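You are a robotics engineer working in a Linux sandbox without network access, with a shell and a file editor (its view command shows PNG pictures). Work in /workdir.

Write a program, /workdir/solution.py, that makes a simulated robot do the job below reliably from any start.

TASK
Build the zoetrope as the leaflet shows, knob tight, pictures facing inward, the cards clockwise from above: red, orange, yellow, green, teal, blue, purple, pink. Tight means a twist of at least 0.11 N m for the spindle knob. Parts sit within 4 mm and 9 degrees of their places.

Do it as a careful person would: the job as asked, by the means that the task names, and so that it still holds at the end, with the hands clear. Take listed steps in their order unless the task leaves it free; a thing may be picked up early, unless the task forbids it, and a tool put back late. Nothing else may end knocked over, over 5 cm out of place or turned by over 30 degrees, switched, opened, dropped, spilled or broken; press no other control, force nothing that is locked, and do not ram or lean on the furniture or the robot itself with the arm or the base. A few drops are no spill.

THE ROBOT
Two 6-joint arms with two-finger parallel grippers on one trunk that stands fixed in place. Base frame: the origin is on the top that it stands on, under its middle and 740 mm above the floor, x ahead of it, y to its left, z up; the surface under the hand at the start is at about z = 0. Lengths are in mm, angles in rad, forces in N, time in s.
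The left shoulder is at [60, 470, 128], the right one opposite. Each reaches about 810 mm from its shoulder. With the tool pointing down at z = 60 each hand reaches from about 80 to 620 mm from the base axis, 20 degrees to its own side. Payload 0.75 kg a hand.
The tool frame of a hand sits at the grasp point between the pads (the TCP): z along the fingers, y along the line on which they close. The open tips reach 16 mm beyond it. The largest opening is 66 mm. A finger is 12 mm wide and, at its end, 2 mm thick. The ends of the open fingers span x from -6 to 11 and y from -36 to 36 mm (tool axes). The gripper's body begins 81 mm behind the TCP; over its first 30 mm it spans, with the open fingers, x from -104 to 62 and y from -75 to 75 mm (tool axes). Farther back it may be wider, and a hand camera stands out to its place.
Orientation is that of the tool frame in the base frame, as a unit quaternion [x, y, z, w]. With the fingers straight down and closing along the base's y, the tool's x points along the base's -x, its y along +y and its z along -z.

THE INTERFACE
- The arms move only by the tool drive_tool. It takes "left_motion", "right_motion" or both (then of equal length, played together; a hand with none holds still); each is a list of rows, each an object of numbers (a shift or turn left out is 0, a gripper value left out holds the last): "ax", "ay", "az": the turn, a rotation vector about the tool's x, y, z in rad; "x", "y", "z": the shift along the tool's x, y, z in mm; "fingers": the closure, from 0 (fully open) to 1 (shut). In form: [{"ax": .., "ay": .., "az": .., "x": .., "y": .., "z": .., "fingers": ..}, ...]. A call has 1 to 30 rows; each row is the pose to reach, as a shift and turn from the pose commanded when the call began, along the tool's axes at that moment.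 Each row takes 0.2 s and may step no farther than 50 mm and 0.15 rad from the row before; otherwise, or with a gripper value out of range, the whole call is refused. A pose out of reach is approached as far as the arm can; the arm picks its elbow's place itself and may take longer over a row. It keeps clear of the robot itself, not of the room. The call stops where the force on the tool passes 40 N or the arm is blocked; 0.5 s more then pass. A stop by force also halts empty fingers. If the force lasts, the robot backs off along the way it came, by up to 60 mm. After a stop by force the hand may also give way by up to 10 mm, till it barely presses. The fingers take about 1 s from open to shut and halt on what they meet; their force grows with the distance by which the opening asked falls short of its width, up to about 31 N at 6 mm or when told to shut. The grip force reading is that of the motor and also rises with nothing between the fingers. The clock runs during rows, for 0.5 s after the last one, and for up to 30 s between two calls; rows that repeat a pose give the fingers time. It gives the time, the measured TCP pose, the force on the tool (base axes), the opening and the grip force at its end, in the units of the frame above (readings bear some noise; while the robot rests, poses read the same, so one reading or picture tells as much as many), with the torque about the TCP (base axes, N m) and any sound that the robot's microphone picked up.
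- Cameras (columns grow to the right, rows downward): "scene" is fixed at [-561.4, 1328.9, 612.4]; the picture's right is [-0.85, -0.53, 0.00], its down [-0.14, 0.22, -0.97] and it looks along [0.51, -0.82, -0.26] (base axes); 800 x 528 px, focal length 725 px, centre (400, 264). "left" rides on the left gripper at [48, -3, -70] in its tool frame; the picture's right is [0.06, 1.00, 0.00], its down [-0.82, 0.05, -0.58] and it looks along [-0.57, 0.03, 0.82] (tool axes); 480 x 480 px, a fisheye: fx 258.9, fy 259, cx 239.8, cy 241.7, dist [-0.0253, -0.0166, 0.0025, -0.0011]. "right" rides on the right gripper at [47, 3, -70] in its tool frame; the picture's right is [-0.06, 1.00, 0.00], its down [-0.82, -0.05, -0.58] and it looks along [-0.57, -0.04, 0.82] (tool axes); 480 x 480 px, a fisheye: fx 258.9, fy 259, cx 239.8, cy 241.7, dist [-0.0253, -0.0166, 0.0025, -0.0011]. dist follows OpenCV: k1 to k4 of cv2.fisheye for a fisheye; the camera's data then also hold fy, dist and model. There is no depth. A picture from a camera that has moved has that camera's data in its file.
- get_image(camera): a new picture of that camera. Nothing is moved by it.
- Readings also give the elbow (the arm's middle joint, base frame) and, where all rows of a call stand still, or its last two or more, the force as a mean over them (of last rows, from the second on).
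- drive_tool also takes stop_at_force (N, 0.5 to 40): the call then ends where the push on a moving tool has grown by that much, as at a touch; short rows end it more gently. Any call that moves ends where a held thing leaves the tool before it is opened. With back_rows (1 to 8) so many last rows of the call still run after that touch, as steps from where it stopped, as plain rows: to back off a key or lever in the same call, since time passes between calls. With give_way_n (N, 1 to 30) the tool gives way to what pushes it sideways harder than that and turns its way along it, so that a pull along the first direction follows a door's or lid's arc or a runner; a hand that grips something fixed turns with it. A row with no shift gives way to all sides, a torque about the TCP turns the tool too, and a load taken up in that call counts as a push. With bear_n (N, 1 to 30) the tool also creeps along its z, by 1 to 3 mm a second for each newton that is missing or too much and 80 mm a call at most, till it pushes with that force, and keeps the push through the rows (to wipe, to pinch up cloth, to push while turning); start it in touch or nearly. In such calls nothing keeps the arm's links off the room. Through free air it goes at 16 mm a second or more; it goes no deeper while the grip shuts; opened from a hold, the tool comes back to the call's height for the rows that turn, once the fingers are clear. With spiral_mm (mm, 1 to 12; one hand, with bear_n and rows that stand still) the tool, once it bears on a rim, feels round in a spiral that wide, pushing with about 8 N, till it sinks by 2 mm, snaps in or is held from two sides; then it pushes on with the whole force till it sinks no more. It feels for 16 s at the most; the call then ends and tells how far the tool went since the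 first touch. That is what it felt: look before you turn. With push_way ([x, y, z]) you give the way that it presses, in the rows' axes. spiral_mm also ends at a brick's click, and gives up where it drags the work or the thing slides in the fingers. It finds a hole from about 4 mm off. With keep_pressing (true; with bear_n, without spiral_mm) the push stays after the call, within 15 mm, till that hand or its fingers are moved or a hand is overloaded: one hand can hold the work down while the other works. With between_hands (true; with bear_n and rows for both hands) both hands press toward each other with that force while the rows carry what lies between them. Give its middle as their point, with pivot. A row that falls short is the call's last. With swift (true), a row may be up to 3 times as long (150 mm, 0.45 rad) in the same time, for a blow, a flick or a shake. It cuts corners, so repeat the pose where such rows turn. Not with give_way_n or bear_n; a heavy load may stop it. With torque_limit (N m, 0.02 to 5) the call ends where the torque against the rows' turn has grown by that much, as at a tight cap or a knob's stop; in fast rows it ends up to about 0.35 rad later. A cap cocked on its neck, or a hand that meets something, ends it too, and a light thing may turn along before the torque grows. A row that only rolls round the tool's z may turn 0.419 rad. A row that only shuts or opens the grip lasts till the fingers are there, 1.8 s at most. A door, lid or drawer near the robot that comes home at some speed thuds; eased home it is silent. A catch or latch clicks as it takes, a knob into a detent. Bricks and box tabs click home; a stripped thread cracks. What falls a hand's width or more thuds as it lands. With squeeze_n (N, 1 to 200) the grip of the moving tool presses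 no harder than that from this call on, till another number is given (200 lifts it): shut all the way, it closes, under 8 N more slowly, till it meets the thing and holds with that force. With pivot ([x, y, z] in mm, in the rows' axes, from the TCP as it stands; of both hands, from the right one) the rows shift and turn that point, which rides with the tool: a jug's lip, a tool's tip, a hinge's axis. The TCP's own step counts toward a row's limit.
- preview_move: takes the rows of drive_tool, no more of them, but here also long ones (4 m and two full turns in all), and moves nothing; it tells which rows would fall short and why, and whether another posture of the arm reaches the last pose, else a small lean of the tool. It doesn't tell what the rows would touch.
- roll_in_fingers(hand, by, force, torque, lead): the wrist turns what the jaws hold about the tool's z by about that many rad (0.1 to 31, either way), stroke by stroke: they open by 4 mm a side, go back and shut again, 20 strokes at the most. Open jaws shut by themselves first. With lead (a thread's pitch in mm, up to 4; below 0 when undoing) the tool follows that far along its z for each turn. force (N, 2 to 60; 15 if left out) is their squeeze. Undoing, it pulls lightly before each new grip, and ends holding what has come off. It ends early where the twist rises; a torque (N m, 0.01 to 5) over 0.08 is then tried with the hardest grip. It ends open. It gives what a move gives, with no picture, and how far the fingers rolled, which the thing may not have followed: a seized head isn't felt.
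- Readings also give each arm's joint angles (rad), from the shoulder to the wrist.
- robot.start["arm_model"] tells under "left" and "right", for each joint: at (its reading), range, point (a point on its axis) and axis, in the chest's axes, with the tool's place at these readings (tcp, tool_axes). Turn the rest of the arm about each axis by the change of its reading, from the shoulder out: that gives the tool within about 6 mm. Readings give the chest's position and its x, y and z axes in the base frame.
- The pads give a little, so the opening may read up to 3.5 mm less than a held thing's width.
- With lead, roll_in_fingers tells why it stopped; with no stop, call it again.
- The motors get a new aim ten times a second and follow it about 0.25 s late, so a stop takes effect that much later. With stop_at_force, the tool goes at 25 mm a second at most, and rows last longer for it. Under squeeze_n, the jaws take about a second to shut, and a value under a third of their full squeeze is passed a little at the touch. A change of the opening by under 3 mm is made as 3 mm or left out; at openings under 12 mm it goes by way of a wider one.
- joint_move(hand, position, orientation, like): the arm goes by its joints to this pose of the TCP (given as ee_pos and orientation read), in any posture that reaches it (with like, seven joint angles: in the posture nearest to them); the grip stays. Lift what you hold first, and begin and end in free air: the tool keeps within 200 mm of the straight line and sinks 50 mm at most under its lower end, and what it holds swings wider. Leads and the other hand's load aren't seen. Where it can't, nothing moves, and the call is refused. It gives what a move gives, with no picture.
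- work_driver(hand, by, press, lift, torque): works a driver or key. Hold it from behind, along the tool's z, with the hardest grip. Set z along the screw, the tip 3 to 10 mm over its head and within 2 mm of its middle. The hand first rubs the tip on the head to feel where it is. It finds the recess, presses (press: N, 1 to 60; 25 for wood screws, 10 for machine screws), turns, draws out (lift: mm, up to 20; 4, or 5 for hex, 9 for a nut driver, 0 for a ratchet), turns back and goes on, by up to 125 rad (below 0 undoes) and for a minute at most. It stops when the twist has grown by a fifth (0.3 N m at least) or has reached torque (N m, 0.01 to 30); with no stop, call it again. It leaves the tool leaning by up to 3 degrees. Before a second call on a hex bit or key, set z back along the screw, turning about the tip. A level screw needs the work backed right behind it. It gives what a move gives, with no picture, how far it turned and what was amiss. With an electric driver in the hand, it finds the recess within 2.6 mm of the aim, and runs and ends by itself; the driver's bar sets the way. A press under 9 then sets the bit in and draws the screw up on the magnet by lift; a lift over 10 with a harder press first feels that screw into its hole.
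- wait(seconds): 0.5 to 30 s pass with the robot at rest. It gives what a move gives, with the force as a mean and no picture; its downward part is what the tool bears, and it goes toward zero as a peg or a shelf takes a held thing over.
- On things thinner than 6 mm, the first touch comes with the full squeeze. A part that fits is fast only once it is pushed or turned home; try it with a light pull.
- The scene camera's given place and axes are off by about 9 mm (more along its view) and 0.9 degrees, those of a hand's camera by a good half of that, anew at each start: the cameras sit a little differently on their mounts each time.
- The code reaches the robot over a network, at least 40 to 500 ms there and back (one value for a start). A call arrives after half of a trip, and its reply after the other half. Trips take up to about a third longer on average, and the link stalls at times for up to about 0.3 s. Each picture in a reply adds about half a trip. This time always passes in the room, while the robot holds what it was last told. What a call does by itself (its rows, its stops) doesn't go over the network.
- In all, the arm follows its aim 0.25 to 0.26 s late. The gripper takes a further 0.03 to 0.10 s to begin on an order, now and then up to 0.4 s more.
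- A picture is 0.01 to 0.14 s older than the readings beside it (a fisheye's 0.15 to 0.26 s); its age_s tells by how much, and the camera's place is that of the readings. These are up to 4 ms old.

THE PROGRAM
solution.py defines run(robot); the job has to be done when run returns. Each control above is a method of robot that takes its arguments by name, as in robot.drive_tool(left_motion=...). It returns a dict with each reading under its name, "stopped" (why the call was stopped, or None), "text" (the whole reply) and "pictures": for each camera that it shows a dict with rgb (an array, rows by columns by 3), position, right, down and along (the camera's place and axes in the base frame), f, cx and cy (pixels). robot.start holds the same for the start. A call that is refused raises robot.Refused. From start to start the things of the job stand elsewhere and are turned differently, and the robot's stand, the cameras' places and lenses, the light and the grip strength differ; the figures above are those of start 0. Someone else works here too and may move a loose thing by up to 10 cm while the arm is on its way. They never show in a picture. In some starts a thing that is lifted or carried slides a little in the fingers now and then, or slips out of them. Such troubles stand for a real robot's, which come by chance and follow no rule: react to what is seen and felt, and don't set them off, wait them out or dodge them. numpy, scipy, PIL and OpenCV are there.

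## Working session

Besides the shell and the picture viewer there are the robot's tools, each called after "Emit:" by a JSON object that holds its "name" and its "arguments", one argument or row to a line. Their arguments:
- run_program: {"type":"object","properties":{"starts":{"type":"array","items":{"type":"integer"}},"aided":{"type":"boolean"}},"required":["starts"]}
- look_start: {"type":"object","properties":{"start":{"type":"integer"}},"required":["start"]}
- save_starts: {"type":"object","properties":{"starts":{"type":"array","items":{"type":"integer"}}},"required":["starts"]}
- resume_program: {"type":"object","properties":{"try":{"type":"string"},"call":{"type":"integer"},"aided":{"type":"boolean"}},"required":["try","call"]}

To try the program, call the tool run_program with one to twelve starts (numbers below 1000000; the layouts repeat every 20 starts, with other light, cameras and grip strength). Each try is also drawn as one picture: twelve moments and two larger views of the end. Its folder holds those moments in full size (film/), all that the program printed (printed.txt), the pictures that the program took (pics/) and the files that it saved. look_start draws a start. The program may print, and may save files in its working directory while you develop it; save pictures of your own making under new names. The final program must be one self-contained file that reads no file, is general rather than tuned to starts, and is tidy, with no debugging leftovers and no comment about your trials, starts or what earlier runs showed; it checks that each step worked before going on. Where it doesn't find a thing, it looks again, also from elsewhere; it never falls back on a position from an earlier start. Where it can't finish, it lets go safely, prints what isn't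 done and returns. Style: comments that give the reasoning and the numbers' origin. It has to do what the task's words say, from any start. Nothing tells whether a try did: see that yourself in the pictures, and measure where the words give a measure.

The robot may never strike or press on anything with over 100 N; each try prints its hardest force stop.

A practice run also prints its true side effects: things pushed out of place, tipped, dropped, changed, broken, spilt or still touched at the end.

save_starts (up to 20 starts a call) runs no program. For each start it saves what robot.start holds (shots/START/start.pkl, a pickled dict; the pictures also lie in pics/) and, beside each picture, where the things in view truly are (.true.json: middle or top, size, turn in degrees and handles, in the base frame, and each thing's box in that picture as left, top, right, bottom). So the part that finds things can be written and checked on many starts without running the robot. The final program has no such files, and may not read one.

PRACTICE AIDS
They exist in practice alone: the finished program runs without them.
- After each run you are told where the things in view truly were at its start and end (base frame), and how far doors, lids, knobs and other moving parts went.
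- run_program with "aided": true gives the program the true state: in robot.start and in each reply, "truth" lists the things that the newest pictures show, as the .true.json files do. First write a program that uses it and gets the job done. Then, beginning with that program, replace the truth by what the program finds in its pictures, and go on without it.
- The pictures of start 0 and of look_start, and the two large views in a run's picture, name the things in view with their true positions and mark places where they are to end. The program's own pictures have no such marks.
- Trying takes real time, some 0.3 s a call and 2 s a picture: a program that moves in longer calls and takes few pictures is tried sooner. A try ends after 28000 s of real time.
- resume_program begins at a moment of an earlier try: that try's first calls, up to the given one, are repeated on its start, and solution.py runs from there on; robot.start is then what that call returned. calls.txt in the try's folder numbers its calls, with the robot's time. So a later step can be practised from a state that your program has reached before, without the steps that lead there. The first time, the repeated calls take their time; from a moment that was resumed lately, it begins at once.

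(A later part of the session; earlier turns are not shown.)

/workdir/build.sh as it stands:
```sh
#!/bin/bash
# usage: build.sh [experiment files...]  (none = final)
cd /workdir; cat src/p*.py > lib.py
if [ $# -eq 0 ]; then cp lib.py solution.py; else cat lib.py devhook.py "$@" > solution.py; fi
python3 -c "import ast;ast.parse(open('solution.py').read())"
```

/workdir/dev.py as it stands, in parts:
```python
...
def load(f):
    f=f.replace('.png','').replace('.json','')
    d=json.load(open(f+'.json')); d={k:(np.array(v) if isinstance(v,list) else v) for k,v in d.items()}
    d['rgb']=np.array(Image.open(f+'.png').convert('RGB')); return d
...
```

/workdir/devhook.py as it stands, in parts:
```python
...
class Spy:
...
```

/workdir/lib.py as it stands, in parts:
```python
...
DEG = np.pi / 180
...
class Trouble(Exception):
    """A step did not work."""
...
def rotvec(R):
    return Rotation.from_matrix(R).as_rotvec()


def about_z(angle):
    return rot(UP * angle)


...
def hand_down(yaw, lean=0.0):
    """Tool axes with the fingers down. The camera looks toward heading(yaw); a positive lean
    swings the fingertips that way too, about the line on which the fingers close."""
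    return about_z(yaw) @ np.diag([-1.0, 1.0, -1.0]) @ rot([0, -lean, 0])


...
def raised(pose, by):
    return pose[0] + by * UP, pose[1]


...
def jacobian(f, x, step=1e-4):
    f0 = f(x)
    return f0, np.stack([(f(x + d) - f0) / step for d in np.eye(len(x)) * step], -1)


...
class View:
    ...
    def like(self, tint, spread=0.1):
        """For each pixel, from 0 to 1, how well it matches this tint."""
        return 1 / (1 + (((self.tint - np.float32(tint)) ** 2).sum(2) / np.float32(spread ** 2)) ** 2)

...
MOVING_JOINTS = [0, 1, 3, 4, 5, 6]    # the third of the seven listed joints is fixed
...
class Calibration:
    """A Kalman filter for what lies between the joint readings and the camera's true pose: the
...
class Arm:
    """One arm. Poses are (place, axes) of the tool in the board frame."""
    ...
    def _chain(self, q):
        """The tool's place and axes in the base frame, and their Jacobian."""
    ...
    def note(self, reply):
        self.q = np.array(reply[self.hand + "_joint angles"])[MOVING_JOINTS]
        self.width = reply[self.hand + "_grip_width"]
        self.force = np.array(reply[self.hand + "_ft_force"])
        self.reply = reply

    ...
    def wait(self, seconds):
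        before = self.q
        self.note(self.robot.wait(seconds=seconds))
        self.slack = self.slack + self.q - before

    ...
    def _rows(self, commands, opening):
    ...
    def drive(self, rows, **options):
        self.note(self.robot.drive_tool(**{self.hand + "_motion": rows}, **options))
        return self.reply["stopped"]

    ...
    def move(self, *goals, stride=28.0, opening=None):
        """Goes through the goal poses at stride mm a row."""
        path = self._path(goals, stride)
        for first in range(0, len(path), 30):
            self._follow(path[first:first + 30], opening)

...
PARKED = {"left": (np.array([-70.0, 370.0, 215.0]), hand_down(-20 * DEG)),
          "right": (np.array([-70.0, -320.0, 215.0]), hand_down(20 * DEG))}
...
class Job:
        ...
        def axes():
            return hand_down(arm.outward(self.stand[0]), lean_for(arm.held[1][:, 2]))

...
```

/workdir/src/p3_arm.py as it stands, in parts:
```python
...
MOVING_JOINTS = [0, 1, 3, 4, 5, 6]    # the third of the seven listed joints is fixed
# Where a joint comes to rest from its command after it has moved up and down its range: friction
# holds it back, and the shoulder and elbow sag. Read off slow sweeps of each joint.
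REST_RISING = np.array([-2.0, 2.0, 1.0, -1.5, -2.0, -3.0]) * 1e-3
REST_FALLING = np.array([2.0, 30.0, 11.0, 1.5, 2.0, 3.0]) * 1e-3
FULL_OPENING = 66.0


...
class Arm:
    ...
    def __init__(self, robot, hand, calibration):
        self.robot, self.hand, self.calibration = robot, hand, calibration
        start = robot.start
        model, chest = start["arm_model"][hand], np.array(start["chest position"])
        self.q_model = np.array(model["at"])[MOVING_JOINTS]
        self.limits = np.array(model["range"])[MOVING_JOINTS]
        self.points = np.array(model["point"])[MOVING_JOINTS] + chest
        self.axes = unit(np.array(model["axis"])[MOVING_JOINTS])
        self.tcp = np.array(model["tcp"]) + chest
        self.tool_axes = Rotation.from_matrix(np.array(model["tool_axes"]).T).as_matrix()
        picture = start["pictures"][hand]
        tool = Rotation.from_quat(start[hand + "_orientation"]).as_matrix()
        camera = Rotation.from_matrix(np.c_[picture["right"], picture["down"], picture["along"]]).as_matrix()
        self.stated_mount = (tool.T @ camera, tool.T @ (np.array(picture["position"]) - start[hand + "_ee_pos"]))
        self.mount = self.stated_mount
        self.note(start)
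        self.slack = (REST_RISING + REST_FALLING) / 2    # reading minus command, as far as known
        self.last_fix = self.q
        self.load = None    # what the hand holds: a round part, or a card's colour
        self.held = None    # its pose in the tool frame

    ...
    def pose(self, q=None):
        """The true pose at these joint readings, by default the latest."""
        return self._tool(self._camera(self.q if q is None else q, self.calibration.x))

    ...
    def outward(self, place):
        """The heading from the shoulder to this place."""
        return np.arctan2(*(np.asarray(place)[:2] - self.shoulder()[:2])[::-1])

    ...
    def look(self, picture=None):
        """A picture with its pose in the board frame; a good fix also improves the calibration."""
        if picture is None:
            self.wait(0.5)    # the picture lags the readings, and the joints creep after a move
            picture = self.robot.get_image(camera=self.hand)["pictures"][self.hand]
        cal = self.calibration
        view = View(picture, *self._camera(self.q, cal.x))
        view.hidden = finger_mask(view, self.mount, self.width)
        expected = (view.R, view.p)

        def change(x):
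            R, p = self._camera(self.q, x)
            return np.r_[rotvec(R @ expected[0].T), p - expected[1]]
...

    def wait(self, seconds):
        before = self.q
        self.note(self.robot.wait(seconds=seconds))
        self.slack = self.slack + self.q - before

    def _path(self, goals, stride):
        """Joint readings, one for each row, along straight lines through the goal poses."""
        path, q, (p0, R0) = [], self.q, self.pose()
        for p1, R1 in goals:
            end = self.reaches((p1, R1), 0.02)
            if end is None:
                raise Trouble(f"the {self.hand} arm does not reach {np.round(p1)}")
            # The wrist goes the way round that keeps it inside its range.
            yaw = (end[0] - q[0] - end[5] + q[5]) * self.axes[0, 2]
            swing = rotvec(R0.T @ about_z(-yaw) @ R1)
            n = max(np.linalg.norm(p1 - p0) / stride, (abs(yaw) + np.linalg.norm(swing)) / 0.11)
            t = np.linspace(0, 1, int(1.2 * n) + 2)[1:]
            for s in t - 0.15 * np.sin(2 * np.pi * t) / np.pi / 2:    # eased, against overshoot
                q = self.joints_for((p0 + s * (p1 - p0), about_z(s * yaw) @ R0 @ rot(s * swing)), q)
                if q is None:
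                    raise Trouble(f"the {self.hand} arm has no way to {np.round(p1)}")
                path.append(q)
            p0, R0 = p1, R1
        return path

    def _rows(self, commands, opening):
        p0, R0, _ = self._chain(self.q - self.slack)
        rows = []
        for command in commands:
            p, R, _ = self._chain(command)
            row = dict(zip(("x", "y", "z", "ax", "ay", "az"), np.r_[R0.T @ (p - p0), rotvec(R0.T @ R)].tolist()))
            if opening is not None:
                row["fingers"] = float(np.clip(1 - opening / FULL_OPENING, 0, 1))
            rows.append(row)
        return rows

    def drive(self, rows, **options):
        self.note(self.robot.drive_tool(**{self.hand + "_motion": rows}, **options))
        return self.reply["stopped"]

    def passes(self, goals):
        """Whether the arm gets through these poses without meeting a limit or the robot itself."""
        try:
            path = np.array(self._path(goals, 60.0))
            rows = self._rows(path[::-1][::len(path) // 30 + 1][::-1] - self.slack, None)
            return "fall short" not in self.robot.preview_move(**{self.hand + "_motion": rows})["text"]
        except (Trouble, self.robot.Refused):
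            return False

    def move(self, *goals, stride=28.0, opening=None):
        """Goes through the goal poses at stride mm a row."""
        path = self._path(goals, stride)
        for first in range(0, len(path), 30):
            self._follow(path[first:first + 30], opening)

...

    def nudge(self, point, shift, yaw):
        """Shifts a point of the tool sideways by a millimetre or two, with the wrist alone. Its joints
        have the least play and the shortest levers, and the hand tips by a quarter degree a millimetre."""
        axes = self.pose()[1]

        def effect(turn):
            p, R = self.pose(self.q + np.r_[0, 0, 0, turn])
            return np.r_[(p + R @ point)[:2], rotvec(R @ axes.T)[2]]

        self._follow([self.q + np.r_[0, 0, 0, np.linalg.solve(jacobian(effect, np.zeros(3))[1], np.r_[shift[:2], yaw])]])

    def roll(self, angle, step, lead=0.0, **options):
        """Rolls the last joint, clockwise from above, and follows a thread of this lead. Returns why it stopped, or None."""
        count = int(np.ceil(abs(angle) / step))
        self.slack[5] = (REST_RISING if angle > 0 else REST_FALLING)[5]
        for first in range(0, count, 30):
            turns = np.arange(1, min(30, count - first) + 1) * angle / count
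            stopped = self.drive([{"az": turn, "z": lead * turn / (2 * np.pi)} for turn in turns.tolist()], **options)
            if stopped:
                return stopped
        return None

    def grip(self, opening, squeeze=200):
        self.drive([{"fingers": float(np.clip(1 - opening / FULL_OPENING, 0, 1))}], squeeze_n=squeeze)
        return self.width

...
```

Emit:
{"name": "run_program", "arguments": {
  "starts": [3]
}}

```text
start 3: the program ran to its end; ended at 234 s after 159 calls; force stops 0; side effects: none; picture: runs/017_start3/film.png
truly, at the start (base frame, mm): bearing collar middle [149.0, -152.0, 8.0], turned 46.0 degrees; slotted turntable middle [296.0, 233.0, 22.0], turned 17.0 degrees; red picture card middle [433.0, 161.0, 49.0], turned -90.0 degrees; orange picture card middle [348.0, -199.0, 49.0], turned -90.0 degrees; yellow picture card middle [433.0, -184.0, 49.0], turned -90.0 degrees; green picture card middle [433.0, 91.0, 49.0], turned -90.0 degrees; teal picture card middle [348.0, -284.0, 49.0], turned -90.0 degrees; blue picture card middle [433.0, -324.0, 49.0], turned -90.0 degrees; purple picture card middle [433.0, 231.0, 49.0], turned -90.0 degrees; pink picture card middle [433.0, -254.0, 49.0], turned -90.0 degrees; spindle knob middle [381.0, -384.0, 14.0], turned -20.0 degrees; spindle stand middle [358.0, -49.0, 45.0], turned -90.0 degrees; zoetrope kit board middle [348.0, -49.0, 13.0], turned -90.0 degrees; zoetrope leaflet middle [619.0, 75.0, 133.0], turned -96.0 degrees
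truly, at the end (base frame, mm): bearing collar middle [149.0, -152.0, 8.0], turned 46.0 degrees; slotted turntable middle [296.0, 233.0, 22.0], turned 17.0 degrees; red picture card middle [433.0, 161.0, 49.0], turned -90.0 degrees; orange picture card middle [348.0, -199.0, 49.0], turned -90.0 degrees; yellow picture card middle [433.0, -184.0, 49.0], turned -90.0 degrees; green picture card middle [433.0, 91.0, 49.0], turned -90.0 degrees; teal picture card middle [348.0, -284.0, 49.0], turned -90.0 degrees; blue picture card middle [433.0, -324.0, 49.0], turned -90.0 degrees; purple picture card middle [433.0, 231.0, 49.0], turned -90.0 degrees; pink picture card middle [433.0, -254.0, 49.0], turned -90.0 degrees; spindle knob middle [381.0, -384.0, 14.0], turned -20.0 degrees; spindle stand middle [358.0, -49.0, 45.0], turned -90.0 degrees; zoetrope kit board middle [348.0, -49.0, 13.0], turned -90.0 degrees; zoetrope leaflet middle [619.0, 75.0, 133.0], turned -96.0 degrees
```

```bash
cd /workdir && cat runs/017_start3/log.txt | sed 's/  */ /g' | cut -c1-220
```

```text
arrive [ 3 11 -12 0 6 -2] [ 3 9 -10 0 4 -2] [ 3 8 -10 0 4 -2] [ 3 7 -8 0 4 -2]
j0 +4 [ 2 -3 6 0 -6 -1] [ 2 -3 7 0 -7 -1] [ 2 -4 8 0 -7 -1] [ 3 -5 9 0 -7 -1]
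j0 +2 [1 0 0 0 0 0] [1 0 0 0 0 0] [ 1 -1 0 0 0 0] [ 1 -1 0 0 -1 0]
j0 +2 [ 2 -1 0 0 0 1] [ 2 -1 0 0 0 1] [ 2 -1 0 0 0 1] [ 2 -1 0 0 0 1]
j0 -4 [-1 -1 0 0 0 0] [-1 -1 0 0 0 0] [-1 -1 0 0 0 0] [-1 -1 -1 0 0 0]
j0 -2 [-1 0 0 0 0 -2] [-1 -1 0 0 0 -1] [-1 -1 1 0 0 -1] [-2 -1 1 0 0 -1]
j0 -2 [-1 0 0 0 0 0] [-1 0 0 0 0 0] [-2 0 0 0 0 0] [-2 -1 1 0 0 0]
j3 +4 [0 0 0 0 0 0] [0 0 0 0 0 0] [0 0 0 0 0 0] [ 0 -1 0 -1 0 0]
j3 +2 [ 0 0 0 6 0 -1] [ 0 0 0 7 0 -1] [ 0 0 0 7 0 -1] [ 0 0 0 7 0 -1]
j3 +2 [0 0 0 0 0 0] [ 0 0 1 0 -1 0] [ 0 -1 1 0 -1 0] [ 0 -1 1 0 -1 0]
j3 -4 [0 0 0 0 0 0] [0 0 0 0 0 0] [0 0 0 0 0 0] [0 0 0 0 0 0]
j3 -2 [ 0 0 0 -4 0 0] [ 0 -1 0 -4 0 0] [ 0 -1 0 -4 0 0] [ 0 -1 0 -4 0 0]
j3 -2 [0 0 0 0 0 0] [ 0 0 -1 0 1 0] [ 0 0 -1 -1 1 0] [ 0 0 -1 -1 1 0]
arrive [ 0 -5 4 0 -4 0] [ 0 -5 4 0 -4 0] [ 0 -5 5 0 -5 0] [ 0 -4 5 0 -5 0]
j4 +4 [0 5 0 0 7 5] [0 5 0 0 8 5] [ 1 5 -1 0 8 5] [ 1 6 -1 0 8 6]
j4 +2 [0 0 0 0 0 0] [0 0 0 0 0 0] [0 0 0 0 0 0] [0 0 0 0 0 0]
j4 +2 [0 0 0 0 0 0] [0 0 0 0 0 0] [0 0 0 0 0 0] [0 0 1 0 0 0]
j4 -4 [0 0 0 0 0 0] [ 0 0 -1 0 0 0] [ 0 1 -1 0 0 0] [ 0 1 -1 0 0 0]
j4 -2 [ 0 0 0 0 -1 0] [ 0 0 0 0 -2 0] [ 0 0 0 0 -2 0] [ 0 0 0 0 -2 0]
j4 -2 [ 0 0 -1 0 0 0] [ 0 1 -1 1 0 0] [ 0 1 -2 1 0 0] [ 0 1 -2 1 0 0]
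j2 +4 [ 0 0 3 0 -4 0] [ 0 0 5 0 -4 0] [ 0 0 5 0 -4 0] [ 0 0 6 0 -4 0]
j2 +2 [ 0 0 5 -1 -2 0] [ 0 0 5 -1 -2 0] [ 0 0 5 -1 -2 0] [ 0 -1 5 -1 -3 0]
j2 +2 [0 0 0 0 0 0] [0 1 0 0 1 0] [0 1 0 0 1 0] [ 0 1 0 -1 1 0]
j2 -4 [ 0 0 -5 0 6 0] [ 0 0 -5 0 1 0] [ 0 0 -5 0 1 0] [ 0 0 -5 0 1 0]
j2 -2 [0 0 0 0 0 0] [0 0 0 0 0 0] [0 0 0 0 0 0] [ 0 0 -1 0 0 0]
j2 -2 [0 0 0 0 1 0] [ 0 0 -1 0 1 0] [ 0 0 -1 0 1 0] [ 0 0 -3 0 1 0]
arrive [ 0 3 -8 1 9 -4] [ 1 3 -8 1 9 -2] [ 1 3 -8 1 9 -2] [ 1 1 -7 1 7 -2]
j0 +4 [ 3 -1 2 0 -3 0] [ 3 -1 2 0 -3 0] [ 3 -1 3 0 -3 0] [ 3 -2 3 0 -3 0]
j0 +2 [ 1 -1 1 0 0 0] [ 1 -1 1 0 -1 0] [ 1 -1 1 0 -1 0] [ 3 -3 3 0 -3 0]
j0 +2 [1 0 0 0 0 0] [1 0 0 0 0 0] [ 1 -1 0 0 0 0] [ 1 -1 0 0 0 0]
j0 -4 [0 0 0 0 0 0] [0 0 0 0 0 0] [ 0 -1 0 0 0 0] [ 0 -1 1 0 0 0]
j0 -2 [-1 0 0 0 0 0] [-1 -1 0 0 0 1] [-1 -1 0 0 0 1] [-1 -1 1 0 0 1]
j0 -2 [-3 0 0 0 0 0] [-3 -1 0 0 0 0] [-3 -1 0 0 0 0] [-3 -1 0 0 0 0]
j1 +4 [-1 0 3 0 -2 -2] [-2 0 3 0 -2 -2] [-2 0 3 1 -2 -2] [-2 -1 3 1 -2 -2]
j1 +2 [ 0 0 0 0 -1 0] [ 0 0 0 0 -1 0] [ 0 0 1 0 -1 0] [ 0 0 1 0 -3 0]
j1 +2 [ 0 0 0 -1 0 0] [ 0 0 1 -1 0 0] [ 0 0 1 -1 0 0] [ 0 0 1 -1 0 0]
j1 -4 [ 0 1 -2 0 6 0] [ 0 1 -3 0 6 0] [ 0 1 -3 0 6 0] [ 0 1 -5 0 6 0]
j1 -2 [ 0 0 0 0 -1 0] [ 0 0 1 0 -1 0] [ 0 0 1 0 -2 0] [ 0 -1 1 0 -2 0]
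j1 -2 [0 0 0 0 0 0] [0 0 0 0 0 0] [0 0 1 0 0 0] [0 0 1 0 0 0]
```

```bash
cd /workdir && cat > e9.py <<'E'
LOG = open('log.txt', 'a', buffering=1)
def log(*a): print(*a, file=LOG)
def run(robot):
    sp = Spy(robot); cal = Calibration(); cal.x[:2] = -348, 49
    a = Arm(sp, 'right', cal); axes = hand_down(45 * DEG); place = np.array([54, -44, 130.])
    a.move((place + [0, 0, 30], axes)); a.move((place, axes), stride=4); a.wait(8)
    C = 1.534e-3
    def show(tag, L): log(tag); [log('  j%d' % j, ' '.join('%d' % round(x[j] / C) for x in L)) for j in range(6) if np.ptp([x[j] for x in L]) > C / 2]
    for key, d, n in (('az', 0.0015, 24), ('y', 0.3, 24), ('x', 0.3, 30), ('ay', 0.0015, 24)):
        q0 = a.q; L = []
        for k in range(n): a.drive([{key: d}]); L.append(a.q - q0)
        for k in range(n): a.drive([{key: -d}]); L.append(a.q - q0)
        show(key, L)
    r = a.reply; q7 = np.array(r['right_joint angles']); qc = a.q.copy()
    for j in (4, 0):
        q0 = a.q; L = []; t0 = sp.t
        for k in list(range(0, 12)) + list(range(12, -1, -1)):
            q = qc.copy(); q[j] += k * C; q[1] -= 0.015; q[2] -= 0.005
            p, R, _ = a._chain(q); like = q7.copy(); like[MOVING_JOINTS] = q
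            a.note(sp.joint_move(hand='right', position=p.tolist(), orientation=Rotation.from_matrix(R).as_quat().tolist(), like=like.tolist())); L.append(a.q - q0)
        show('joint_move j%d %.0fs' % (j, sp.t - t0), L)
E
./build.sh e9.py
```

```text
(no output)
```

Emit:
{"name": "run_program", "arguments": {
  "starts": [3],
  "aided": true
}}

```text
start 3: the program ran to its end; ended at 228 s after 257 calls; force stops 0; side effects: none; picture: runs/018_start3/film.png
truly, at the start (base frame, mm): bearing collar middle [149.0, -152.0, 8.0], turned 46.0 degrees; slotted turntable middle [296.0, 233.0, 22.0], turned 17.0 degrees; red picture card middle [433.0, 161.0, 49.0], turned -90.0 degrees; orange picture card middle [348.0, -199.0, 49.0], turned -90.0 degrees; yellow picture card middle [433.0, -184.0, 49.0], turned -90.0 degrees; green picture card middle [433.0, 91.0, 49.0], turned -90.0 degrees; teal picture card middle [348.0, -284.0, 49.0], turned -90.0 degrees; blue picture card middle [433.0, -324.0, 49.0], turned -90.0 degrees; purple picture card middle [433.0, 231.0, 49.0], turned -90.0 degrees; pink picture card middle [433.0, -254.0, 49.0], turned -90.0 degrees; spindle knob middle [381.0, -384.0, 14.0], turned -20.0 degrees; spindle stand middle [358.0, -49.0, 45.0], turned -90.0 degrees; zoetrope kit board middle [348.0, -49.0, 13.0], turned -90.0 degrees; zoetrope leaflet middle [619.0, 75.0, 133.0], turned -96.0 degrees
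truly, at the end (base frame, mm): bearing collar middle [149.0, -152.0, 8.0], turned 46.0 degrees; slotted turntable middle [296.0, 233.0, 22.0], turned 17.0 degrees; red picture card middle [433.0, 161.0, 49.0], turned -90.0 degrees; orange picture card middle [348.0, -199.0, 49.0], turned -90.0 degrees; yellow picture card middle [433.0, -184.0, 49.0], turned -90.0 degrees; green picture card middle [433.0, 91.0, 49.0], turned -90.0 degrees; teal picture card middle [348.0, -284.0, 49.0], turned -90.0 degrees; blue picture card middle [433.0, -324.0, 49.0], turned -90.0 degrees; purple picture card middle [433.0, 231.0, 49.0], turned -90.0 degrees; pink picture card middle [433.0, -254.0, 49.0], turned -90.0 degrees; spindle knob middle [381.0, -384.0, 14.0], turned -20.0 degrees; spindle stand middle [358.0, -49.0, 45.0], turned -90.0 degrees; zoetrope kit board middle [348.0, -49.0, 13.0], turned -90.0 degrees; zoetrope leaflet middle [619.0, 75.0, 133.0], turned -96.0 degrees
```

```bash
cd /workdir && cat runs/018_start3/log.txt | sed 's/  */ /g' | cut -c1-260 | awk '!/joint_move [0-9]+s\]/ || n++<2'
```

```text
az
 j1 0 0 0 -1 -1 -1 -1 -1 -1 -1 -1 -2 -2 -2 -2 -2 -2 -2 -2 -2 -2 -3 -3 -3 -3 -3 -3 -3 -3 -3 -3 -5 -5 -5 -5 -5 -5 -6 -6 -6 -6 -6 -6 -6 -7 -7 -7 -7
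 j2 0 0 0 0 0 0 0 0 -1 -1 -1 -1 -1 -1 -1 -1 -1 -1 -1 -1 -3 -3 -3 -3 -1 -1 -1 -1 -1 -1 -1 0 0 0 3 3 3 5 6 6 6 6 6 6 6 6 6 6
 j4 0 0 0 0 0 1 1 1 1 1 1 1 3 3 3 3 3 3 3 3 3 3 3 1 1 1 1 1 1 1 -1 -1 -1 -1 -3 -3 -4 -4 -4 -4 -4 -4 -4 -4 -4 -4 -4 -4
 j5 0 0 0 0 0 3 3 3 3 7 7 7 11 11 11 14 14 14 14 18 18 18 18 22 22 22 22 22 22 18 18 18 18 18 14 14 14 14 10 10 10 8 5 5 5 5 2 2
y
 j0 0 0 0 0 0 1 1 1 3 3 3 3 4 4 5 5 5 5 6 6 6 7 7 7 7 8 8 8 8 8 8 8 8 7 7 7 7 6 6 6 6 5 4 4 4 3 3 3
 j1 0 0 0 0 0 -1 -1 -1 -1 -1 -1 -1 -1 -1 -1 -1 -1 -1 -1 -1 -1 -3 -3 -3 -3 -3 -3 -3 -3 -3 -3 -3 -3 -3 -3 -3 -3 -3 -3 -3 -3 -3 -3 -3 -3 -3 -3 -3
 j2 0 0 0 0 0 0 0 0 0 0 0 0 0 -1 -1 -1 -1 -1 -1 -1 -1 -1 -1 -1 -3 -3 -3 -3 -3 -3 -3 -3 -3 -3 -3 -3 -3 -3 -3 -3 -3 -3 -3 -1 -1 -1 -1 -1
 j3 0 0 0 0 0 0 0 0 0 0 0 0 0 0 0 0 0 0 0 0 0 0 0 0 -1 -1 -1 -1 -1 -1 -1 -1 -1 -1 -1 -1 -1 -1 -1 -1 -1 -1 -1 -1 -1 -1 -1 -1
 j4 0 0 0 0 0 0 0 0 0 -1 0 0 0 0 0 0 0 0 0 0 0 0 0 0 0 0 0 0 0 0 0 0 0 0 0 0 0 0 0 0 0 0 0 0 0 0 0 0
 j5 0 0 0 0 0 0 0 0 0 0 0 0 1 1 3 3 3 3 3 3 3 5 6 6 6 6 6 6 6 6 6 6 6 6 5 5 5 3 3 3 3 3 1 1 1 0 0 0
x
 j0 0 0 0 0 0 0 0 0 0 0 0 -1 -1 -1 -1 -1 -1 -1 -1 -1 -1 -1 -1 -1 -1 -1 -1 -1 -1 -1 -1 -1 -1 -1 -1 -1 -1 -1 -1 -1 -1 -1 -1 -1 -1 -1 -1 -1 -1 -1 -1 -1 -1 -1 -1 -1 -1 -1 -1 -1
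 j1 0 0 0 -1 -1 -1 -1 -1 -1 -1 -2 -2 -2 -2 -2 -3 -3 -3 -3 -5 -6 -6 -7 -8 -9 -10 -10 -11 -12 -14 -15 -15 -15 -15 -15 -16 -16 -16 -16 -16 -16 -16 -16 -16 -16 -16 -16 -16 -16 -15 -15 -15 -15 -15 -15 -12 -12 -11 -10 -9
 j2 0 0 0 1 1 1 5 6 6 10 10 11 11 14 14 14 16 20 20 23 25 25 26 28 28 31 31 34 37 37 38 38 38 38 38 37 37 37 33 33 31 31 31 27 27 26 22 20 20 17 17 17 16 16 16 14 14 11 9 8
 j4 0 0 0 0 0 0 -1 -1 -1 -4 -4 -5 -5 -5 -5 -5 -6 -8 -8 -9 -10 -10 -10 -12 -12 -12 -12 -14 -15 -16 -16 -16 -16 -16 -16 -16 -16 -16 -15 -14 -14 -14 -13 -12 -12 -12 -9 -9 -9 -7 -7 -7 -7 -7 -7 -6 -6 -5 -4 -4
 j5 0 0 0 0 0 0 0 -1 -1 -1 -1 -1 -1 -1 -1 -1 -1 -1 -1 -1 -1 -1 -1 -1 -1 -1 -1 -1 -1 -1 -1 -1 -1 -1 -1 -1 -1 -1 -1 -1 -1 -1 -1 -1 -1 -1 -1 -1 -1 -1 -1 -1 -1 -1 -1 -1 -1 -1 -1 -1
ay
 j0 0 0 0 0 0 0 0 0 0 0 0 0 0 0 0 0 0 0 0 0 0 0 0 0 0 -1 -1 -1 -1 -1 -1 -1 -1 -1 -1 -1 -1 -1 -1 -1 -1 -1 -1 -1 -1 -1 -1 -1
 j1 0 3 3 3 8 8 8 8 10 10 10 10 16 16 16 16 18 18 18 20 22 22 22 22 22 22 22 23 23 23 23 23 23 23 23 23 23 23 22 22 22 22 22 22 22 20 20 20
 j2 0 -7 -7 -8 -15 -15 -15 -15 -16 -17 -17 -17 -27 -29 -29 -29 -32 -33 -33 -34 -37 -37 -38 -38 -38 -38 -38 -38 -38 -38 -38 -38 -38 -38 -29 -29 -29 -29 -29 -27 -27 -27 -26 -25 -25 -16 -16 -15
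 j3 0 0 0 0 0 0 0 0 0 0 0 1 1 1 1 1 1 1 1 1 1 1 1 1 1 1 1 1 1 1 1 2 2 2 2 2 2 2 2 2 2 2 2 2 2 0 0 0
 j4 0 7 7 7 15 15 15 15 18 20 20 20 27 27 27 27 33 33 33 38 39 39 39 40 40 40 40 40 40 40 40 38 38 38 25 25 25 25 25 22 22 22 21 20 20 12 12 10
 j5 0 0 0 0 0 0 0 0 0 0 0 0 0 0 0 0 0 0 0 0 0 0 0 0 0 0 0 0 0 0 0 0 0 -1 -1 -1 -1 -1 -1 -1 -1 -1 -1 -1 -1 -1 -1 -1
joint_move j4 21s
 j2 1 1 1 1 1 1 1 1 1 3 3 1 1 1 1 1 1 1 1 1 1 1 1 1 1
 j4 -3 -3 -1 -1 3 5 5 5 5 5 10 10 10 10 10 10 11 6 6 6 6 6 6 2 2
joint_move j0 21s
 j0 0 0 1 1 3 3 3 5 5 7 7 8 8 8 8 8 8 8 8 7 6 5 4 4 1
 j1 0 0 0 0 0 0 0 0 0 0 0 0 0 0 0 0 0 0 0 0 1 1 1 1 1
 j2 0 0 0 0 0 0 0 0 0 0 0 0 0 0 0 0 0 0 0 0 0 0 -1 -1 -1
 j3 0 0 0 0 0 1 1 1 1 1 1 1 2 2 2 2 2 -3 -1 -1 0 0 0 0 0
 j4 0 0 0 0 0 0 0 0 0 0 0 0 0 0 0 0 0 -1 -1 -1 -1 -1 -1 -1 -1
 j5 0 0 1 1 2 0 0 0 0 0 0 1 0 0 -1 -3 -3 1 1 -1 -1 -1 -1 -1 -1
```

```bash
cd /workdir
cat > e9.py <<'E'
LOG = open('log.txt', 'a', buffering=1)
def log(*a): print(*a, file=LOG)
def ik(a, p, R, q):
    for _ in range(20):
        p1, R1, J = a._chain(q); q = q + np.linalg.solve(J, np.r_[p - p1, rotvec(R @ R1.T)])
    return q
def run(robot):
    sp = Spy(robot); cal = Calibration(); cal.x[:2] = -348, 49; D = []
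    for hand, poses in (('right', [([54, -44, 170], 45, 0), ([10, 0, 170], 54, 0), ([85, -275, 150], 90, 0), ([-200, -100, 150], 75, 0), ([-120, -300, 150], 20, 0)]),
                        ('left', [([54, 44, 170], -45, 25), ([10, 0, 170], -60, 15), ([85, 210, 150], -90, 25), ([-100, 280, 150], -45, 0)])):
        a = Arm(sp, hand, cal)
        log('fk', a._chain(a.q)[0] - sp.start[hand + '_ee_pos'])
        for place, yaw, lean in poses:
            a.move((np.array(place, float), hand_down(yaw * DEG, lean * DEG)))
            q7 = np.array(a.reply[hand + '_joint angles']); c = a.q - a.slack; p, R, _ = a._chain(c)
            a.note(sp.joint_move(hand=hand, position=p.tolist(), orientation=Rotation.from_matrix(R).as_quat().tolist(), like=q7.tolist()))
            for sgn, n in (([1, 1, -1, 1, 1, 1], 8), ([-1, -1, 1, -1, -1, -1], 8), ([1, 1, 1, -1, -1, 1], 8), ([-1, -1, -1, 1, 1, -1], 8), ([1, 1, -1, 1, 1, 1], 16), ([-1, -1, 1, -1, -1, -1], 16)):
                d = np.array(sgn) * [.02, .05, .05, .03, .04, .03]; a.slack = a.q - c
                a.drive(a._rows([c + d * (k + 1) / n for k in range(n)], None)); c = c + d; s1 = a.q - c
                a.note(sp.wait(seconds=1)); D.append((hand, c, np.array(sgn), n, s1, a.q - c))
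            a.slack = a.q - c
        a.move(PARKED[hand])
    pickle.dump((D, sp.start['arm_model']), open('slack.pkl', 'wb'))
E
./build.sh e9.py
```

```text
(no output)
```

Emit:
{"name": "run_program", "arguments": {
  "starts": [3,5],
  "aided": true
}}

```text
start 3: the program ran to its end; ended at 275 s after 128 calls; force stops 0; side effects: none; picture: runs/019_start3/film.png
truly, at the start (base frame, mm): bearing collar middle [149.0, -152.0, 8.0], turned 46.0 degrees; slotted turntable middle [296.0, 233.0, 22.0], turned 17.0 degrees; red picture card middle [433.0, 161.0, 49.0], turned -90.0 degrees; orange picture card middle [348.0, -199.0, 49.0], turned -90.0 degrees; yellow picture card middle [433.0, -184.0, 49.0], turned -90.0 degrees; green picture card middle [433.0, 91.0, 49.0], turned -90.0 degrees; teal picture card middle [348.0, -284.0, 49.0], turned -90.0 degrees; blue picture card middle [433.0, -324.0, 49.0], turned -90.0 degrees; purple picture card middle [433.0, 231.0, 49.0], turned -90.0 degrees; pink picture card middle [433.0, -254.0, 49.0], turned -90.0 degrees; spindle knob middle [381.0, -384.0, 14.0], turned -20.0 degrees; spindle stand middle [358.0, -49.0, 45.0], turned -90.0 degrees; zoetrope kit board middle [348.0, -49.0, 13.0], turned -90.0 degrees; zoetrope leaflet middle [619.0, 75.0, 133.0], turned -96.0 degrees
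truly, at the end (base frame, mm): bearing collar middle [149.0, -152.0, 8.0], turned 46.0 degrees; slotted turntable middle [296.0, 233.0, 22.0], turned 17.0 degrees; red picture card middle [433.0, 161.0, 49.0], turned -90.0 degrees; orange picture card middle [348.0, -199.0, 49.0], turned -90.0 degrees; yellow picture card middle [433.0, -184.0, 49.0], turned -90.0 degrees; green picture card middle [433.0, 91.0, 49.0], turned -90.0 degrees; teal picture card middle [348.0, -284.0, 49.0], turned -90.0 degrees; blue picture card middle [433.0, -324.0, 49.0], turned -90.0 degrees; purple picture card middle [433.0, 231.0, 49.0], turned -90.0 degrees; pink picture card middle [433.0, -254.0, 49.0], turned -90.0 degrees; spindle knob middle [381.0, -384.0, 14.0], turned -20.0 degrees; spindle stand middle [358.0, -49.0, 45.0], turned -90.0 degrees; zoetrope kit board middle [348.0, -49.0, 13.0], turned -90.0 degrees; zoetrope leaflet middle [619.0, 75.0, 133.0], turned -96.0 degrees

start 5: the program crashed; ended at 36 s after 16 calls; force stops 0; side effects: none; picture: runs/019_start5/film.png
truly, at the start (base frame, mm): bearing collar middle [162.0, -183.0, 8.0], turned -127.0 degrees; slotted turntable middle [261.0, 179.0, 22.0], turned 140.0 degrees; red picture card middle [433.0, 161.0, 49.0], turned -90.0 degrees; orange picture card middle [348.0, -199.0, 49.0], turned -90.0 degrees; yellow picture card middle [433.0, -184.0, 49.0], turned -90.0 degrees; green picture card middle [433.0, 91.0, 49.0], turned -90.0 degrees; teal picture card middle [348.0, -284.0, 49.0], turned -90.0 degrees; blue picture card middle [433.0, -324.0, 49.0], turned -90.0 degrees; purple picture card middle [433.0, 231.0, 49.0], turned -90.0 degrees; pink picture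 card middle [433.0, -254.0, 49.0], turned -90.0 degrees; spindle knob middle [273.0, -118.0, 14.0], turned 104.0 degrees; spindle stand middle [358.0, -49.0, 45.0], turned -90.0 degrees; zoetrope kit board middle [348.0, -49.0, 13.0], turned -90.0 degrees; zoetrope leaflet middle [608.0, 8.0, 133.0], turned -88.0 degrees
truly, at the end (base frame, mm): bearing collar middle [162.0, -183.0, 8.0], turned -127.0 degrees; slotted turntable middle [261.0, 179.0, 22.0], turned 140.0 degrees; red picture card middle [433.0, 161.0, 49.0], turned -90.0 degrees; orange picture card middle [348.0, -199.0, 49.0], turned -90.0 degrees; yellow picture card middle [433.0, -184.0, 49.0], turned -90.0 degrees; green picture card middle [433.0, 91.0, 49.0], turned -90.0 degrees; teal picture card middle [348.0, -284.0, 49.0], turned -90.0 degrees; blue picture card middle [433.0, -324.0, 49.0], turned -90.0 degrees; purple picture card middle [433.0, 231.0, 49.0], turned -90.0 degrees; pink picture card middle [433.0, -254.0, 49.0], turned -90.0 degrees; spindle knob middle [273.0, -118.0, 14.0], turned 104.0 degrees; spindle stand middle [358.0, -49.0, 45.0], turned -90.0 degrees; zoetrope kit board middle [348.0, -49.0, 13.0], turned -90.0 degrees; zoetrope leaflet middle [608.0, 8.0, 133.0], turned -88.0 degrees
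Traceback (most recent call last):
  File "solution.py", line 1608, in run
    a.note(sp.joint_move(hand=hand, position=p.tolist(), orientation=Rotation.from_matrix(R).as_quat().tolist(), like=q7.tolist()))
           ~~~~~~~~~~~~~^^^^^^^^^^^^^^^^^^^^^^^^^^^^^^^^^^^^^^^^^^^^^^^^^^^^^^^^^^^^^^^^^^^^^^^^^^^^^^^^^^^^^^^^^^^^^^^^^^^^^^^^^^
  File "solution.py", line 1543, in call
    r = getattr(s.r, name)(**k); s.n += 1; s.eat(r)
Refused: it found no way there; nothing moved
```

```bash
cd /workdir && grep fk runs/019_start3/log.txt; cat > t21.py <<'E'
import pickle,numpy as np
np.set_printoptions(precision=0,suppress=True,linewidth=200)
for s in (3,5):
    D,m=pickle.load(open(f'runs/019_start{s}/slack.pkl','rb'))
    for i in range(0,len(D),6):
        G=D[i:i+6]; S=np.array([g[2] for g in G]); A=np.array([g[4] for g in G])*1e3; B=np.array([g[5] for g in G])*1e3
        ris=np.array([A[S[:,j]>0,j].mean() for j in range(6)]); fal=np.array([A[S[:,j]<0,j].mean() for j in range(6)])
        sd=np.array([(A[S[:,j]>0,j].std()+A[S[:,j]<0,j].std())/2 for j in range(6)])
        print(s,G[0][0][0],np.round(G[0][1][[1,2,4]]*100),'mid',(ris+fal)/2,'half',(fal-ris)/2,'sd',sd,'creep',((B-A)*S).mean(0))
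E
python3 t21.py | sed 's/\. /  /g; s/\.\]/]/g; s/  */ /g'
```

```text
fk [0.  0.3 0.4]
fk [0.2 0.  0.2]
3 r [ 61 89 168] mid [-7 22 6 -2 3 -4] half [ 9 17 8 6 3 6] sd [4 2 2 3 2 2] creep [0 1 2 0 1 0]
3 r [ 64 87 169] mid [-6 22 7 -1 1 -2] half [ 9 19 8 4 3 5] sd [4 3 7 2 5 3] creep [1 1 1 1 1 0]
3 r [ 19 157 139] mid [ 1 16 7 -2 0 2] half [ 2 14 7 5 3 5] sd [2 2 2 2 2 1] creep [0 1 1 0 0 1]
3 r [ -0 184 134] mid [-1 13 7 1 1 0] half [ 2 11 8 3 3 3] sd [1 0 2 1 2 3] creep [0 0 1 0 1 0]
3 r [-47 224 137] mid [ 1 6 6 -1 2 1] half [3 8 8 4 5 2] sd [2 2 2 2 2 3] creep [1 1 0 0 1 0]
3 l [ 56 101 117] mid [ 1 22 8 0 3 0] half [ 2 16 8 4 3 2] sd [0 2 2 1 1 3] creep [1 1 1 0 1 0]
3 l [ 83 52 156] mid [-0 21 12 0 -2 1] half [ 4 15 5 2 1 5] sd [1 4 4 1 5 2] creep [ 0 0 1 1 -0 0]
3 l [ 31 146 118] mid [-0 17 10 -3 0 0] half [ 2 14 8 2 2 1] sd [1 1 1 1 1 2] creep [1 1 1 0 0 0]
3 l [-13 194 133] mid [ 1 11 9 -0 -1 1] half [-0 9 8 2 1 -1] sd [1 1 1 2 1 1] creep [ 0 0 1 0 0 -0]Traceback (most recent call last):
  File "/workdir/t21.py", line 4, in <module>
    D,m=pickle.load(open(f'runs/019_start{s}/slack.pkl','rb'))
                    ~~~~^^^^^^^^^^^^^^^^^^^^^^^^^^^^^^^^^^^^^
FileNotFoundError: [Errno 2] No such file or directory: 'runs/019_start5/slack.pkl'
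```

```bash
cd /workdir && cat > t22.py <<'E'
import pickle,numpy as np,lib
from lib import *
np.set_printoptions(precision=2,suppress=True,linewidth=200)
st=pickle.load(open('shots/3/start.pkl','rb'))
class R: start=st
A={h:Arm(R,h,Calibration()) for h in ('left','right')}
D,m=pickle.load(open('runs/019_start3/slack.pkl','rb')); D=D[12:]
for j in range(6):
    X=[];Y=[]
    for h,c,s,n,s1,s2 in D:
        L=-A[h]._chain(c)[2][2]; 
        X.append([1,s[j]]+([L[1]/500,L[2]/300,s[j]*L[1]/500] if j==1 else [L[2]/300] if j==2 else [L[4]/100] if j==4 else [])); Y.append(s1[j]*1e3)
    X=np.array(X);Y=np.array(Y);w=np.linalg.lstsq(X,Y,rcond=None)[0]; print(j,w,(Y-X@w).std())
print([(-A[h]._chain(c)[2][2][[1,2,4]]).round() for h,c,*_ in D[::6]])
E
python3 t22.py; grep -h "torque grew" -r runs/010*/log.txt runs/009*/log.txt 2>/dev/null | head -2 | cut -c1-400; cat runs/018_start3/log.txt | grep "joint_move" | head -3
```

```text
0 [ 0.29 -2.21] 2.1204456078441662
1 [  1.46  -4.12  19.84  -2.67 -10.03] 2.4384901768943363
2 [ 1.92 -7.23  6.12] 3.0986284217334537
3 [-0.73 -3.1 ] 2.455449752760709
4 [ 0.28 -2.56  1.66] 3.2496720317380583
5 [ 0.67 -2.38] 3.07444264445405
[array([409., 294.,  -1.]), array([341., 283.,  -7.]), array([213., 294.,  -0.]), array([589., 380.,  80.]), array([600., 337.,  45.]), array([484., 336.,  31.]), array([311., 290.,  -1.])]
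joint_move j4 21s
joint_move j0 21s
```

```bash
cd /workdir && grep -rhoE "torque grew[^|]{0,250}" runs/00[7-9]*/*.txt runs/01[0-4]*/*.txt | sort | uniq -c | sort -rn | head -3; grep -rhoE "[^|]{0,100}commanded pose[^|]{0,100}" runs/*/*.txt | sed 's/[0-9.]\+/N/g' | sort | uniq -c | sort -rn | head -5; tail -3 runs/018_start3/calls.txt | cut -c1-300
```

```text
      2 torque grew by the amount asked; the commanded pose is now the measured one stopped in row 13 (right hand): the torque grew by the amount asked; the commanded pose is now the measured one
      4 n the tool changed by as much as was asked; the commanded pose now lies on the row's line, as far along as the tool got
      3 tool Ns] stopped in row N (right hand): the force on the tool changed by as much as was asked; the commanded pose now lies on the row's line, as far along as the tool got stopped in row N (right hand): the force o
      3 _tool Ns] stopped in row N (left hand): the force on the tool changed by as much as was asked; the commanded pose now lies on the row's line, as far along as the tool got stopped in row N (left hand): the force on
      3  the tool changed by as much as was asked; the commanded pose now lies on the row's line, as far along as the tool got
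      2     [N drive_tool Ns] stopped in row N (right hand): the torque grew by the amount asked; the commanded pose is now the measured one stopped in row N (right hand): the torque grew by the amount asked; the co
255 226.5 s joint_move
256 227.3 s joint_move
257 228.2 s joint_move
```

```bash
cd /workdir && cp -r src v/src_a && python3 - <<'E'
import re
s=open('src/p3_arm.py').read()
a=s.index('# Where a joint comes to rest'); b=s.index('FULL_OPENING')
s=s[:a]+s[b:]
s=s.replace("""        self.slack = (REST_RISING + REST_FALLING) / 2    # reading minus command, as far as known
""","""        self.command = None    # the joint angles that the motors aim at, while that is known
""")
s=s.replace("""            self.wait(0.5)    # the picture lags the readings, and the joints creep after a move
""","""            self.relax()    # also gives the picture, which lags the readings, time to catch up
""")
a=s.index('    def wait(self, seconds):'); b=s.index('    def _path(')
s=s[:a]+'''    def _friction(self, q):
        """How far each joint sags from its command, and how far friction can hold it from there either
        way. Both grow with the load's lever. Fitted to slow sweeps of the joints in several postures."""
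        lever = -self._chain(q)[2][2]
        return (np.array([0, 0.037 * lever[1], 0.026 * lever[2], 0, 0, 0]) * 1e-3,
                np.array([2.2, 4.1 + 0.02 * lever[1], 7.2, 3.1, 2.6, 2.4]) * 1e-3)

    def _known_command(self):
        """Rows count from the commanded pose, which no reading tells. At first and after a stop it is
        set by the one call that takes a pose outright, to where the arm stays as it is."""
        if self.command is None:
            self.command = self.q - self._friction(self.q)[0]
            p, R, _ = self._chain(self.command)
            try:
                self.note(self.robot.joint_move(hand=self.hand, position=p.tolist(), like=self.reply[self.hand + "_joint angles"],
                                                orientation=Rotation.from_matrix(R).as_quat().tolist()))
            except self.robot.Refused:
                pass    # the guess is then off by the joints' play at most, and the pictures show that
        return self.command

'''+s[b:]
s=s.replace("""            t = np.linspace(0, 1, int(1.2 * n) + 2)[1:]
            for s in t - 0.15 * np.sin(2 * np.pi * t) / np.pi / 2:    # eased, against overshoot
""","""            t = np.linspace(0, 1, int(1.2 * n) + 2)[1:]
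            for s in t - 0.6 * (stride > 10) * np.sin(2 * np.pi * t) / np.pi / 2:    # eased if fast, against overshoot
""")
s=s.replace("""    def _rows(self, commands, opening):
        p0, R0, _ = self._chain(self.q - self.slack)
""","""    def _rows(self, commands, opening=None):
        p0, R0, _ = self._chain(self._known_command())
""")
s=s.replace("""        self.note(self.robot.drive_tool(**{self.hand + "_motion": rows}, **options))
        return self.reply["stopped"]
""","""        \"\"\"Returns why the call was stopped, or None.\"\"\"
        self.note(self.robot.drive_tool(**{self.hand + "_motion": rows}, **options))
        if self.reply["stopped"] or "as far as the arm can" in self.reply["text"]:
            self.command = None
        return self.reply["stopped"]

    def _send(self, commands, opening=None, **options):
        rows = self._rows(commands, opening)
        self.command = commands[-1]
        return self.drive(rows, **options)

    def relax(self):
        \"\"\"Aims the motors so that the joints hold still by themselves. Left to friction, they creep.\"\"\"
        self._send([self.q - self._friction(self.q)[0]])
""")
s=s.replace("""            rows = self._rows(path[::-1][::len(path) // 30 + 1][::-1] - self.slack, None)
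""","""            rows = self._rows([q - self._friction(q)[0] for q in path[::-1][::len(path) // 30 + 1][::-1]])
""")
a=s.index('        path = self._path(goals, stride)\n        for first'); b=s.index('    def nudge(')
s=s[:a]+'''        self._follow(self._path(goals, stride), opening)

    def _follow(self, path, opening=None):
        """Each joint's command leads it by what friction will hold back."""
        commands, lead, turned, way = [], self._known_command() - self.q, self.q, np.zeros(6)
        for q in path:
            moved = np.abs(q - turned) > 6e-4
            way, turned = np.where(moved, np.sign(q - turned), way), np.where(moved, q, turned)
            sag, play = self._friction(q)
            lead = lead + np.clip(way * play - sag - lead, -0.02, 0.02) if q is not path[-1] else way * play - sag
            commands.append(turned + lead)
        for first in range(0, len(commands), 30):
            stopped = self._send(commands[first:first + 30], opening)
            if stopped:
                raise Trouble(f"the {self.hand} arm was stopped: {stopped}")

'''+s[b:]
s=s.replace("""        self._follow([self.q + np.r_[0, 0, 0, np.linalg.solve(jacobian(effect, np.zeros(3))[1], np.r_[shift[:2], yaw])]])
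""","""        # The robot leaves out changes of its aim under some 5 mrad, so the wrist arrives with a little roll.
        goal = self.q + np.r_[0, 0, 0, np.linalg.solve(jacobian(effect, np.zeros(3))[1], np.r_[shift[:2], yaw])]
        self._follow([goal - [0, 0, 0, 0, 0, ROLLIN], goal])
""")
a=s.index('    def roll('); b=s.index('    def grip(')
s=s[:a]+'''    def roll(self, angle, step, **options):
        """Rolls the last joint, clockwise from above. Returns why it stopped, or None."""
        turns = np.linspace(0, angle, int(np.ceil(abs(angle) / step)) + 1)[1:]
        commands = self._known_command() + turns[:, None] * np.eye(6)[5]
        for first in range(0, len(commands), 30):
            stopped = self._send(commands[first:first + 30], **options)
            if stopped:
                return stopped
        return None

'''+s[b:]
s=s.replace("FULL_OPENING = 66.0","FULL_OPENING = 66.0\nROLLIN = 0.015")
open('src/p3_arm.py','w').write(s)
E
cat > e9.py <<'E'
LOG = open('log.txt', 'a', buffering=1)
def log(*a): print(*a, file=LOG)
def run(robot):
    global ROLLIN
    sp = Spy(robot); cal = Calibration(); cal.x[:2] = -348, 49
    rng = np.random.default_rng(1); np.set_printoptions(precision=2)
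    A = {h: Arm(sp, h, cal) for h in ('left', 'right')}
    for a in A.values(): a.move(PARKED[a.hand])
    for hand, lean, place in (('right', 0, [54, -44, 140]), ('left', 25 * DEG, [54, 44, 140])):
        a = A[hand]; axes = hand_down(45 * DEG if hand == 'right' else -45 * DEG, lean); pt = np.array([0, 0, 12]) + axes.T @ [0, 0, -66]
        O = about_z(a.outward(place)); arr, rel, lows = [], [], []
        for ROLLIN in (0.015, 0.0):
            errs = []
            for rep in range(6):
                a.move((np.array(place) + [rng.normal() * 5, rng.normal() * 5, 30], axes)); a.move((np.array(place, float), axes), stride=4)
                P = lambda: a.pose()[0] + a.pose()[1] @ pt
                p0 = P(); a.relax(); rel.append((P() - p0) @ O); arr.append((P() - place - axes @ pt) @ O)
                for k in range(3):
                    s = np.r_[rng.normal(size=2) * 0.8, 0]; p0 = P(); a.nudge(pt, s, 0); a.relax(); errs.append((P() - p0 - s) @ O)
                p0 = P(); a.move(raised(a.pose(), -8), stride=3); lows.append((P() - p0 + [0, 0, 8]) @ O)
            errs = np.array(errs); log(hand, ROLLIN, 'nudge rms(out,side,z)', np.sqrt((errs ** 2).mean(0)), 'max', np.abs(errs).max(0))
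        for n, e in (('arrive', arr), ('relax', rel), ('lower', lows)): log(hand, n, np.mean(e, 0), np.std(e, 0), np.abs(e).max(0))
        a.move(PARKED[hand])
E
./build.sh e9.py
```

```text
(no output)
```

Emit:
{"name": "run_program", "arguments": {
  "starts": [5],
  "aided": true
}}

```text
start 5: the program ran to its end; ended at 375 s after 246 calls; force stops 0; side effects: none; picture: runs/020_start5/film.png
truly, at the start (base frame, mm): bearing collar middle [162.0, -183.0, 8.0], turned -127.0 degrees; slotted turntable middle [261.0, 179.0, 22.0], turned 140.0 degrees; red picture card middle [433.0, 161.0, 49.0], turned -90.0 degrees; orange picture card middle [348.0, -199.0, 49.0], turned -90.0 degrees; yellow picture card middle [433.0, -184.0, 49.0], turned -90.0 degrees; green picture card middle [433.0, 91.0, 49.0], turned -90.0 degrees; teal picture card middle [348.0, -284.0, 49.0], turned -90.0 degrees; blue picture card middle [433.0, -324.0, 49.0], turned -90.0 degrees; purple picture card middle [433.0, 231.0, 49.0], turned -90.0 degrees; pink picture card middle [433.0, -254.0, 49.0], turned -90.0 degrees; spindle knob middle [273.0, -118.0, 14.0], turned 104.0 degrees; spindle stand middle [358.0, -49.0, 45.0], turned -90.0 degrees; zoetrope kit board middle [348.0, -49.0, 13.0], turned -90.0 degrees; zoetrope leaflet middle [608.0, 8.0, 133.0], turned -88.0 degrees
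truly, at the end (base frame, mm): bearing collar middle [162.0, -183.0, 8.0], turned -127.0 degrees; slotted turntable middle [261.0, 179.0, 22.0], turned 140.0 degrees; red picture card middle [433.0, 161.0, 49.0], turned -90.0 degrees; orange picture card middle [348.0, -199.0, 49.0], turned -90.0 degrees; yellow picture card middle [433.0, -184.0, 49.0], turned -90.0 degrees; green picture card middle [433.0, 91.0, 49.0], turned -90.0 degrees; teal picture card middle [348.0, -284.0, 49.0], turned -90.0 degrees; blue picture card middle [433.0, -324.0, 49.0], turned -90.0 degrees; purple picture card middle [433.0, 231.0, 49.0], turned -90.0 degrees; pink picture card middle [433.0, -254.0, 49.0], turned -90.0 degrees; spindle knob middle [273.0, -118.0, 14.0], turned 104.0 degrees; spindle stand middle [358.0, -49.0, 45.0], turned -90.0 degrees; zoetrope kit board middle [348.0, -49.0, 13.0], turned -90.0 degrees
```

```bash
cd /workdir && cat runs/020_start5/log.txt | sed 's/  */ /g' | cut -c1-260
```

```text
right 0.015 nudge rms(out,side,z) [0.93 0.53 0.36] max [1.79 1.16 0.92]
right 0.0 nudge rms(out,side,z) [0.59 0.58 0.49] max [1.17 1.56 1.18]
right arrive [-0.09 0.17 -1.63] [0.97 0.69 1.12] [2.03 1.28 3.18]
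right relax [ 0.04 0.13 -0.65] [0.44 0.23 0.91] [0.81 0.56 2.1 ]
right lower [ 0.15 -0.48 -1.02] [0.53 0.37 0.82] [1.37 1.33 2.62]
left 0.015 nudge rms(out,side,z) [0.78 0.67 0.97] max [1.4 1.27 2.06]
left 0.0 nudge rms(out,side,z) [0.66 0.81 0.6 ] max [1.27 1.43 1.57]
left arrive [-0.31 0.97 0.61] [0.92 0.85 1.46] [2. 2.73 2.68]
left relax [-0.35 -0.18 0.07] [0.48 0.47 0.92] [1.41 1.37 1.57]
left lower [-0.1 -0.12 -0.44] [0.64 0.56 0.88] [1.42 1.03 1.89]
```

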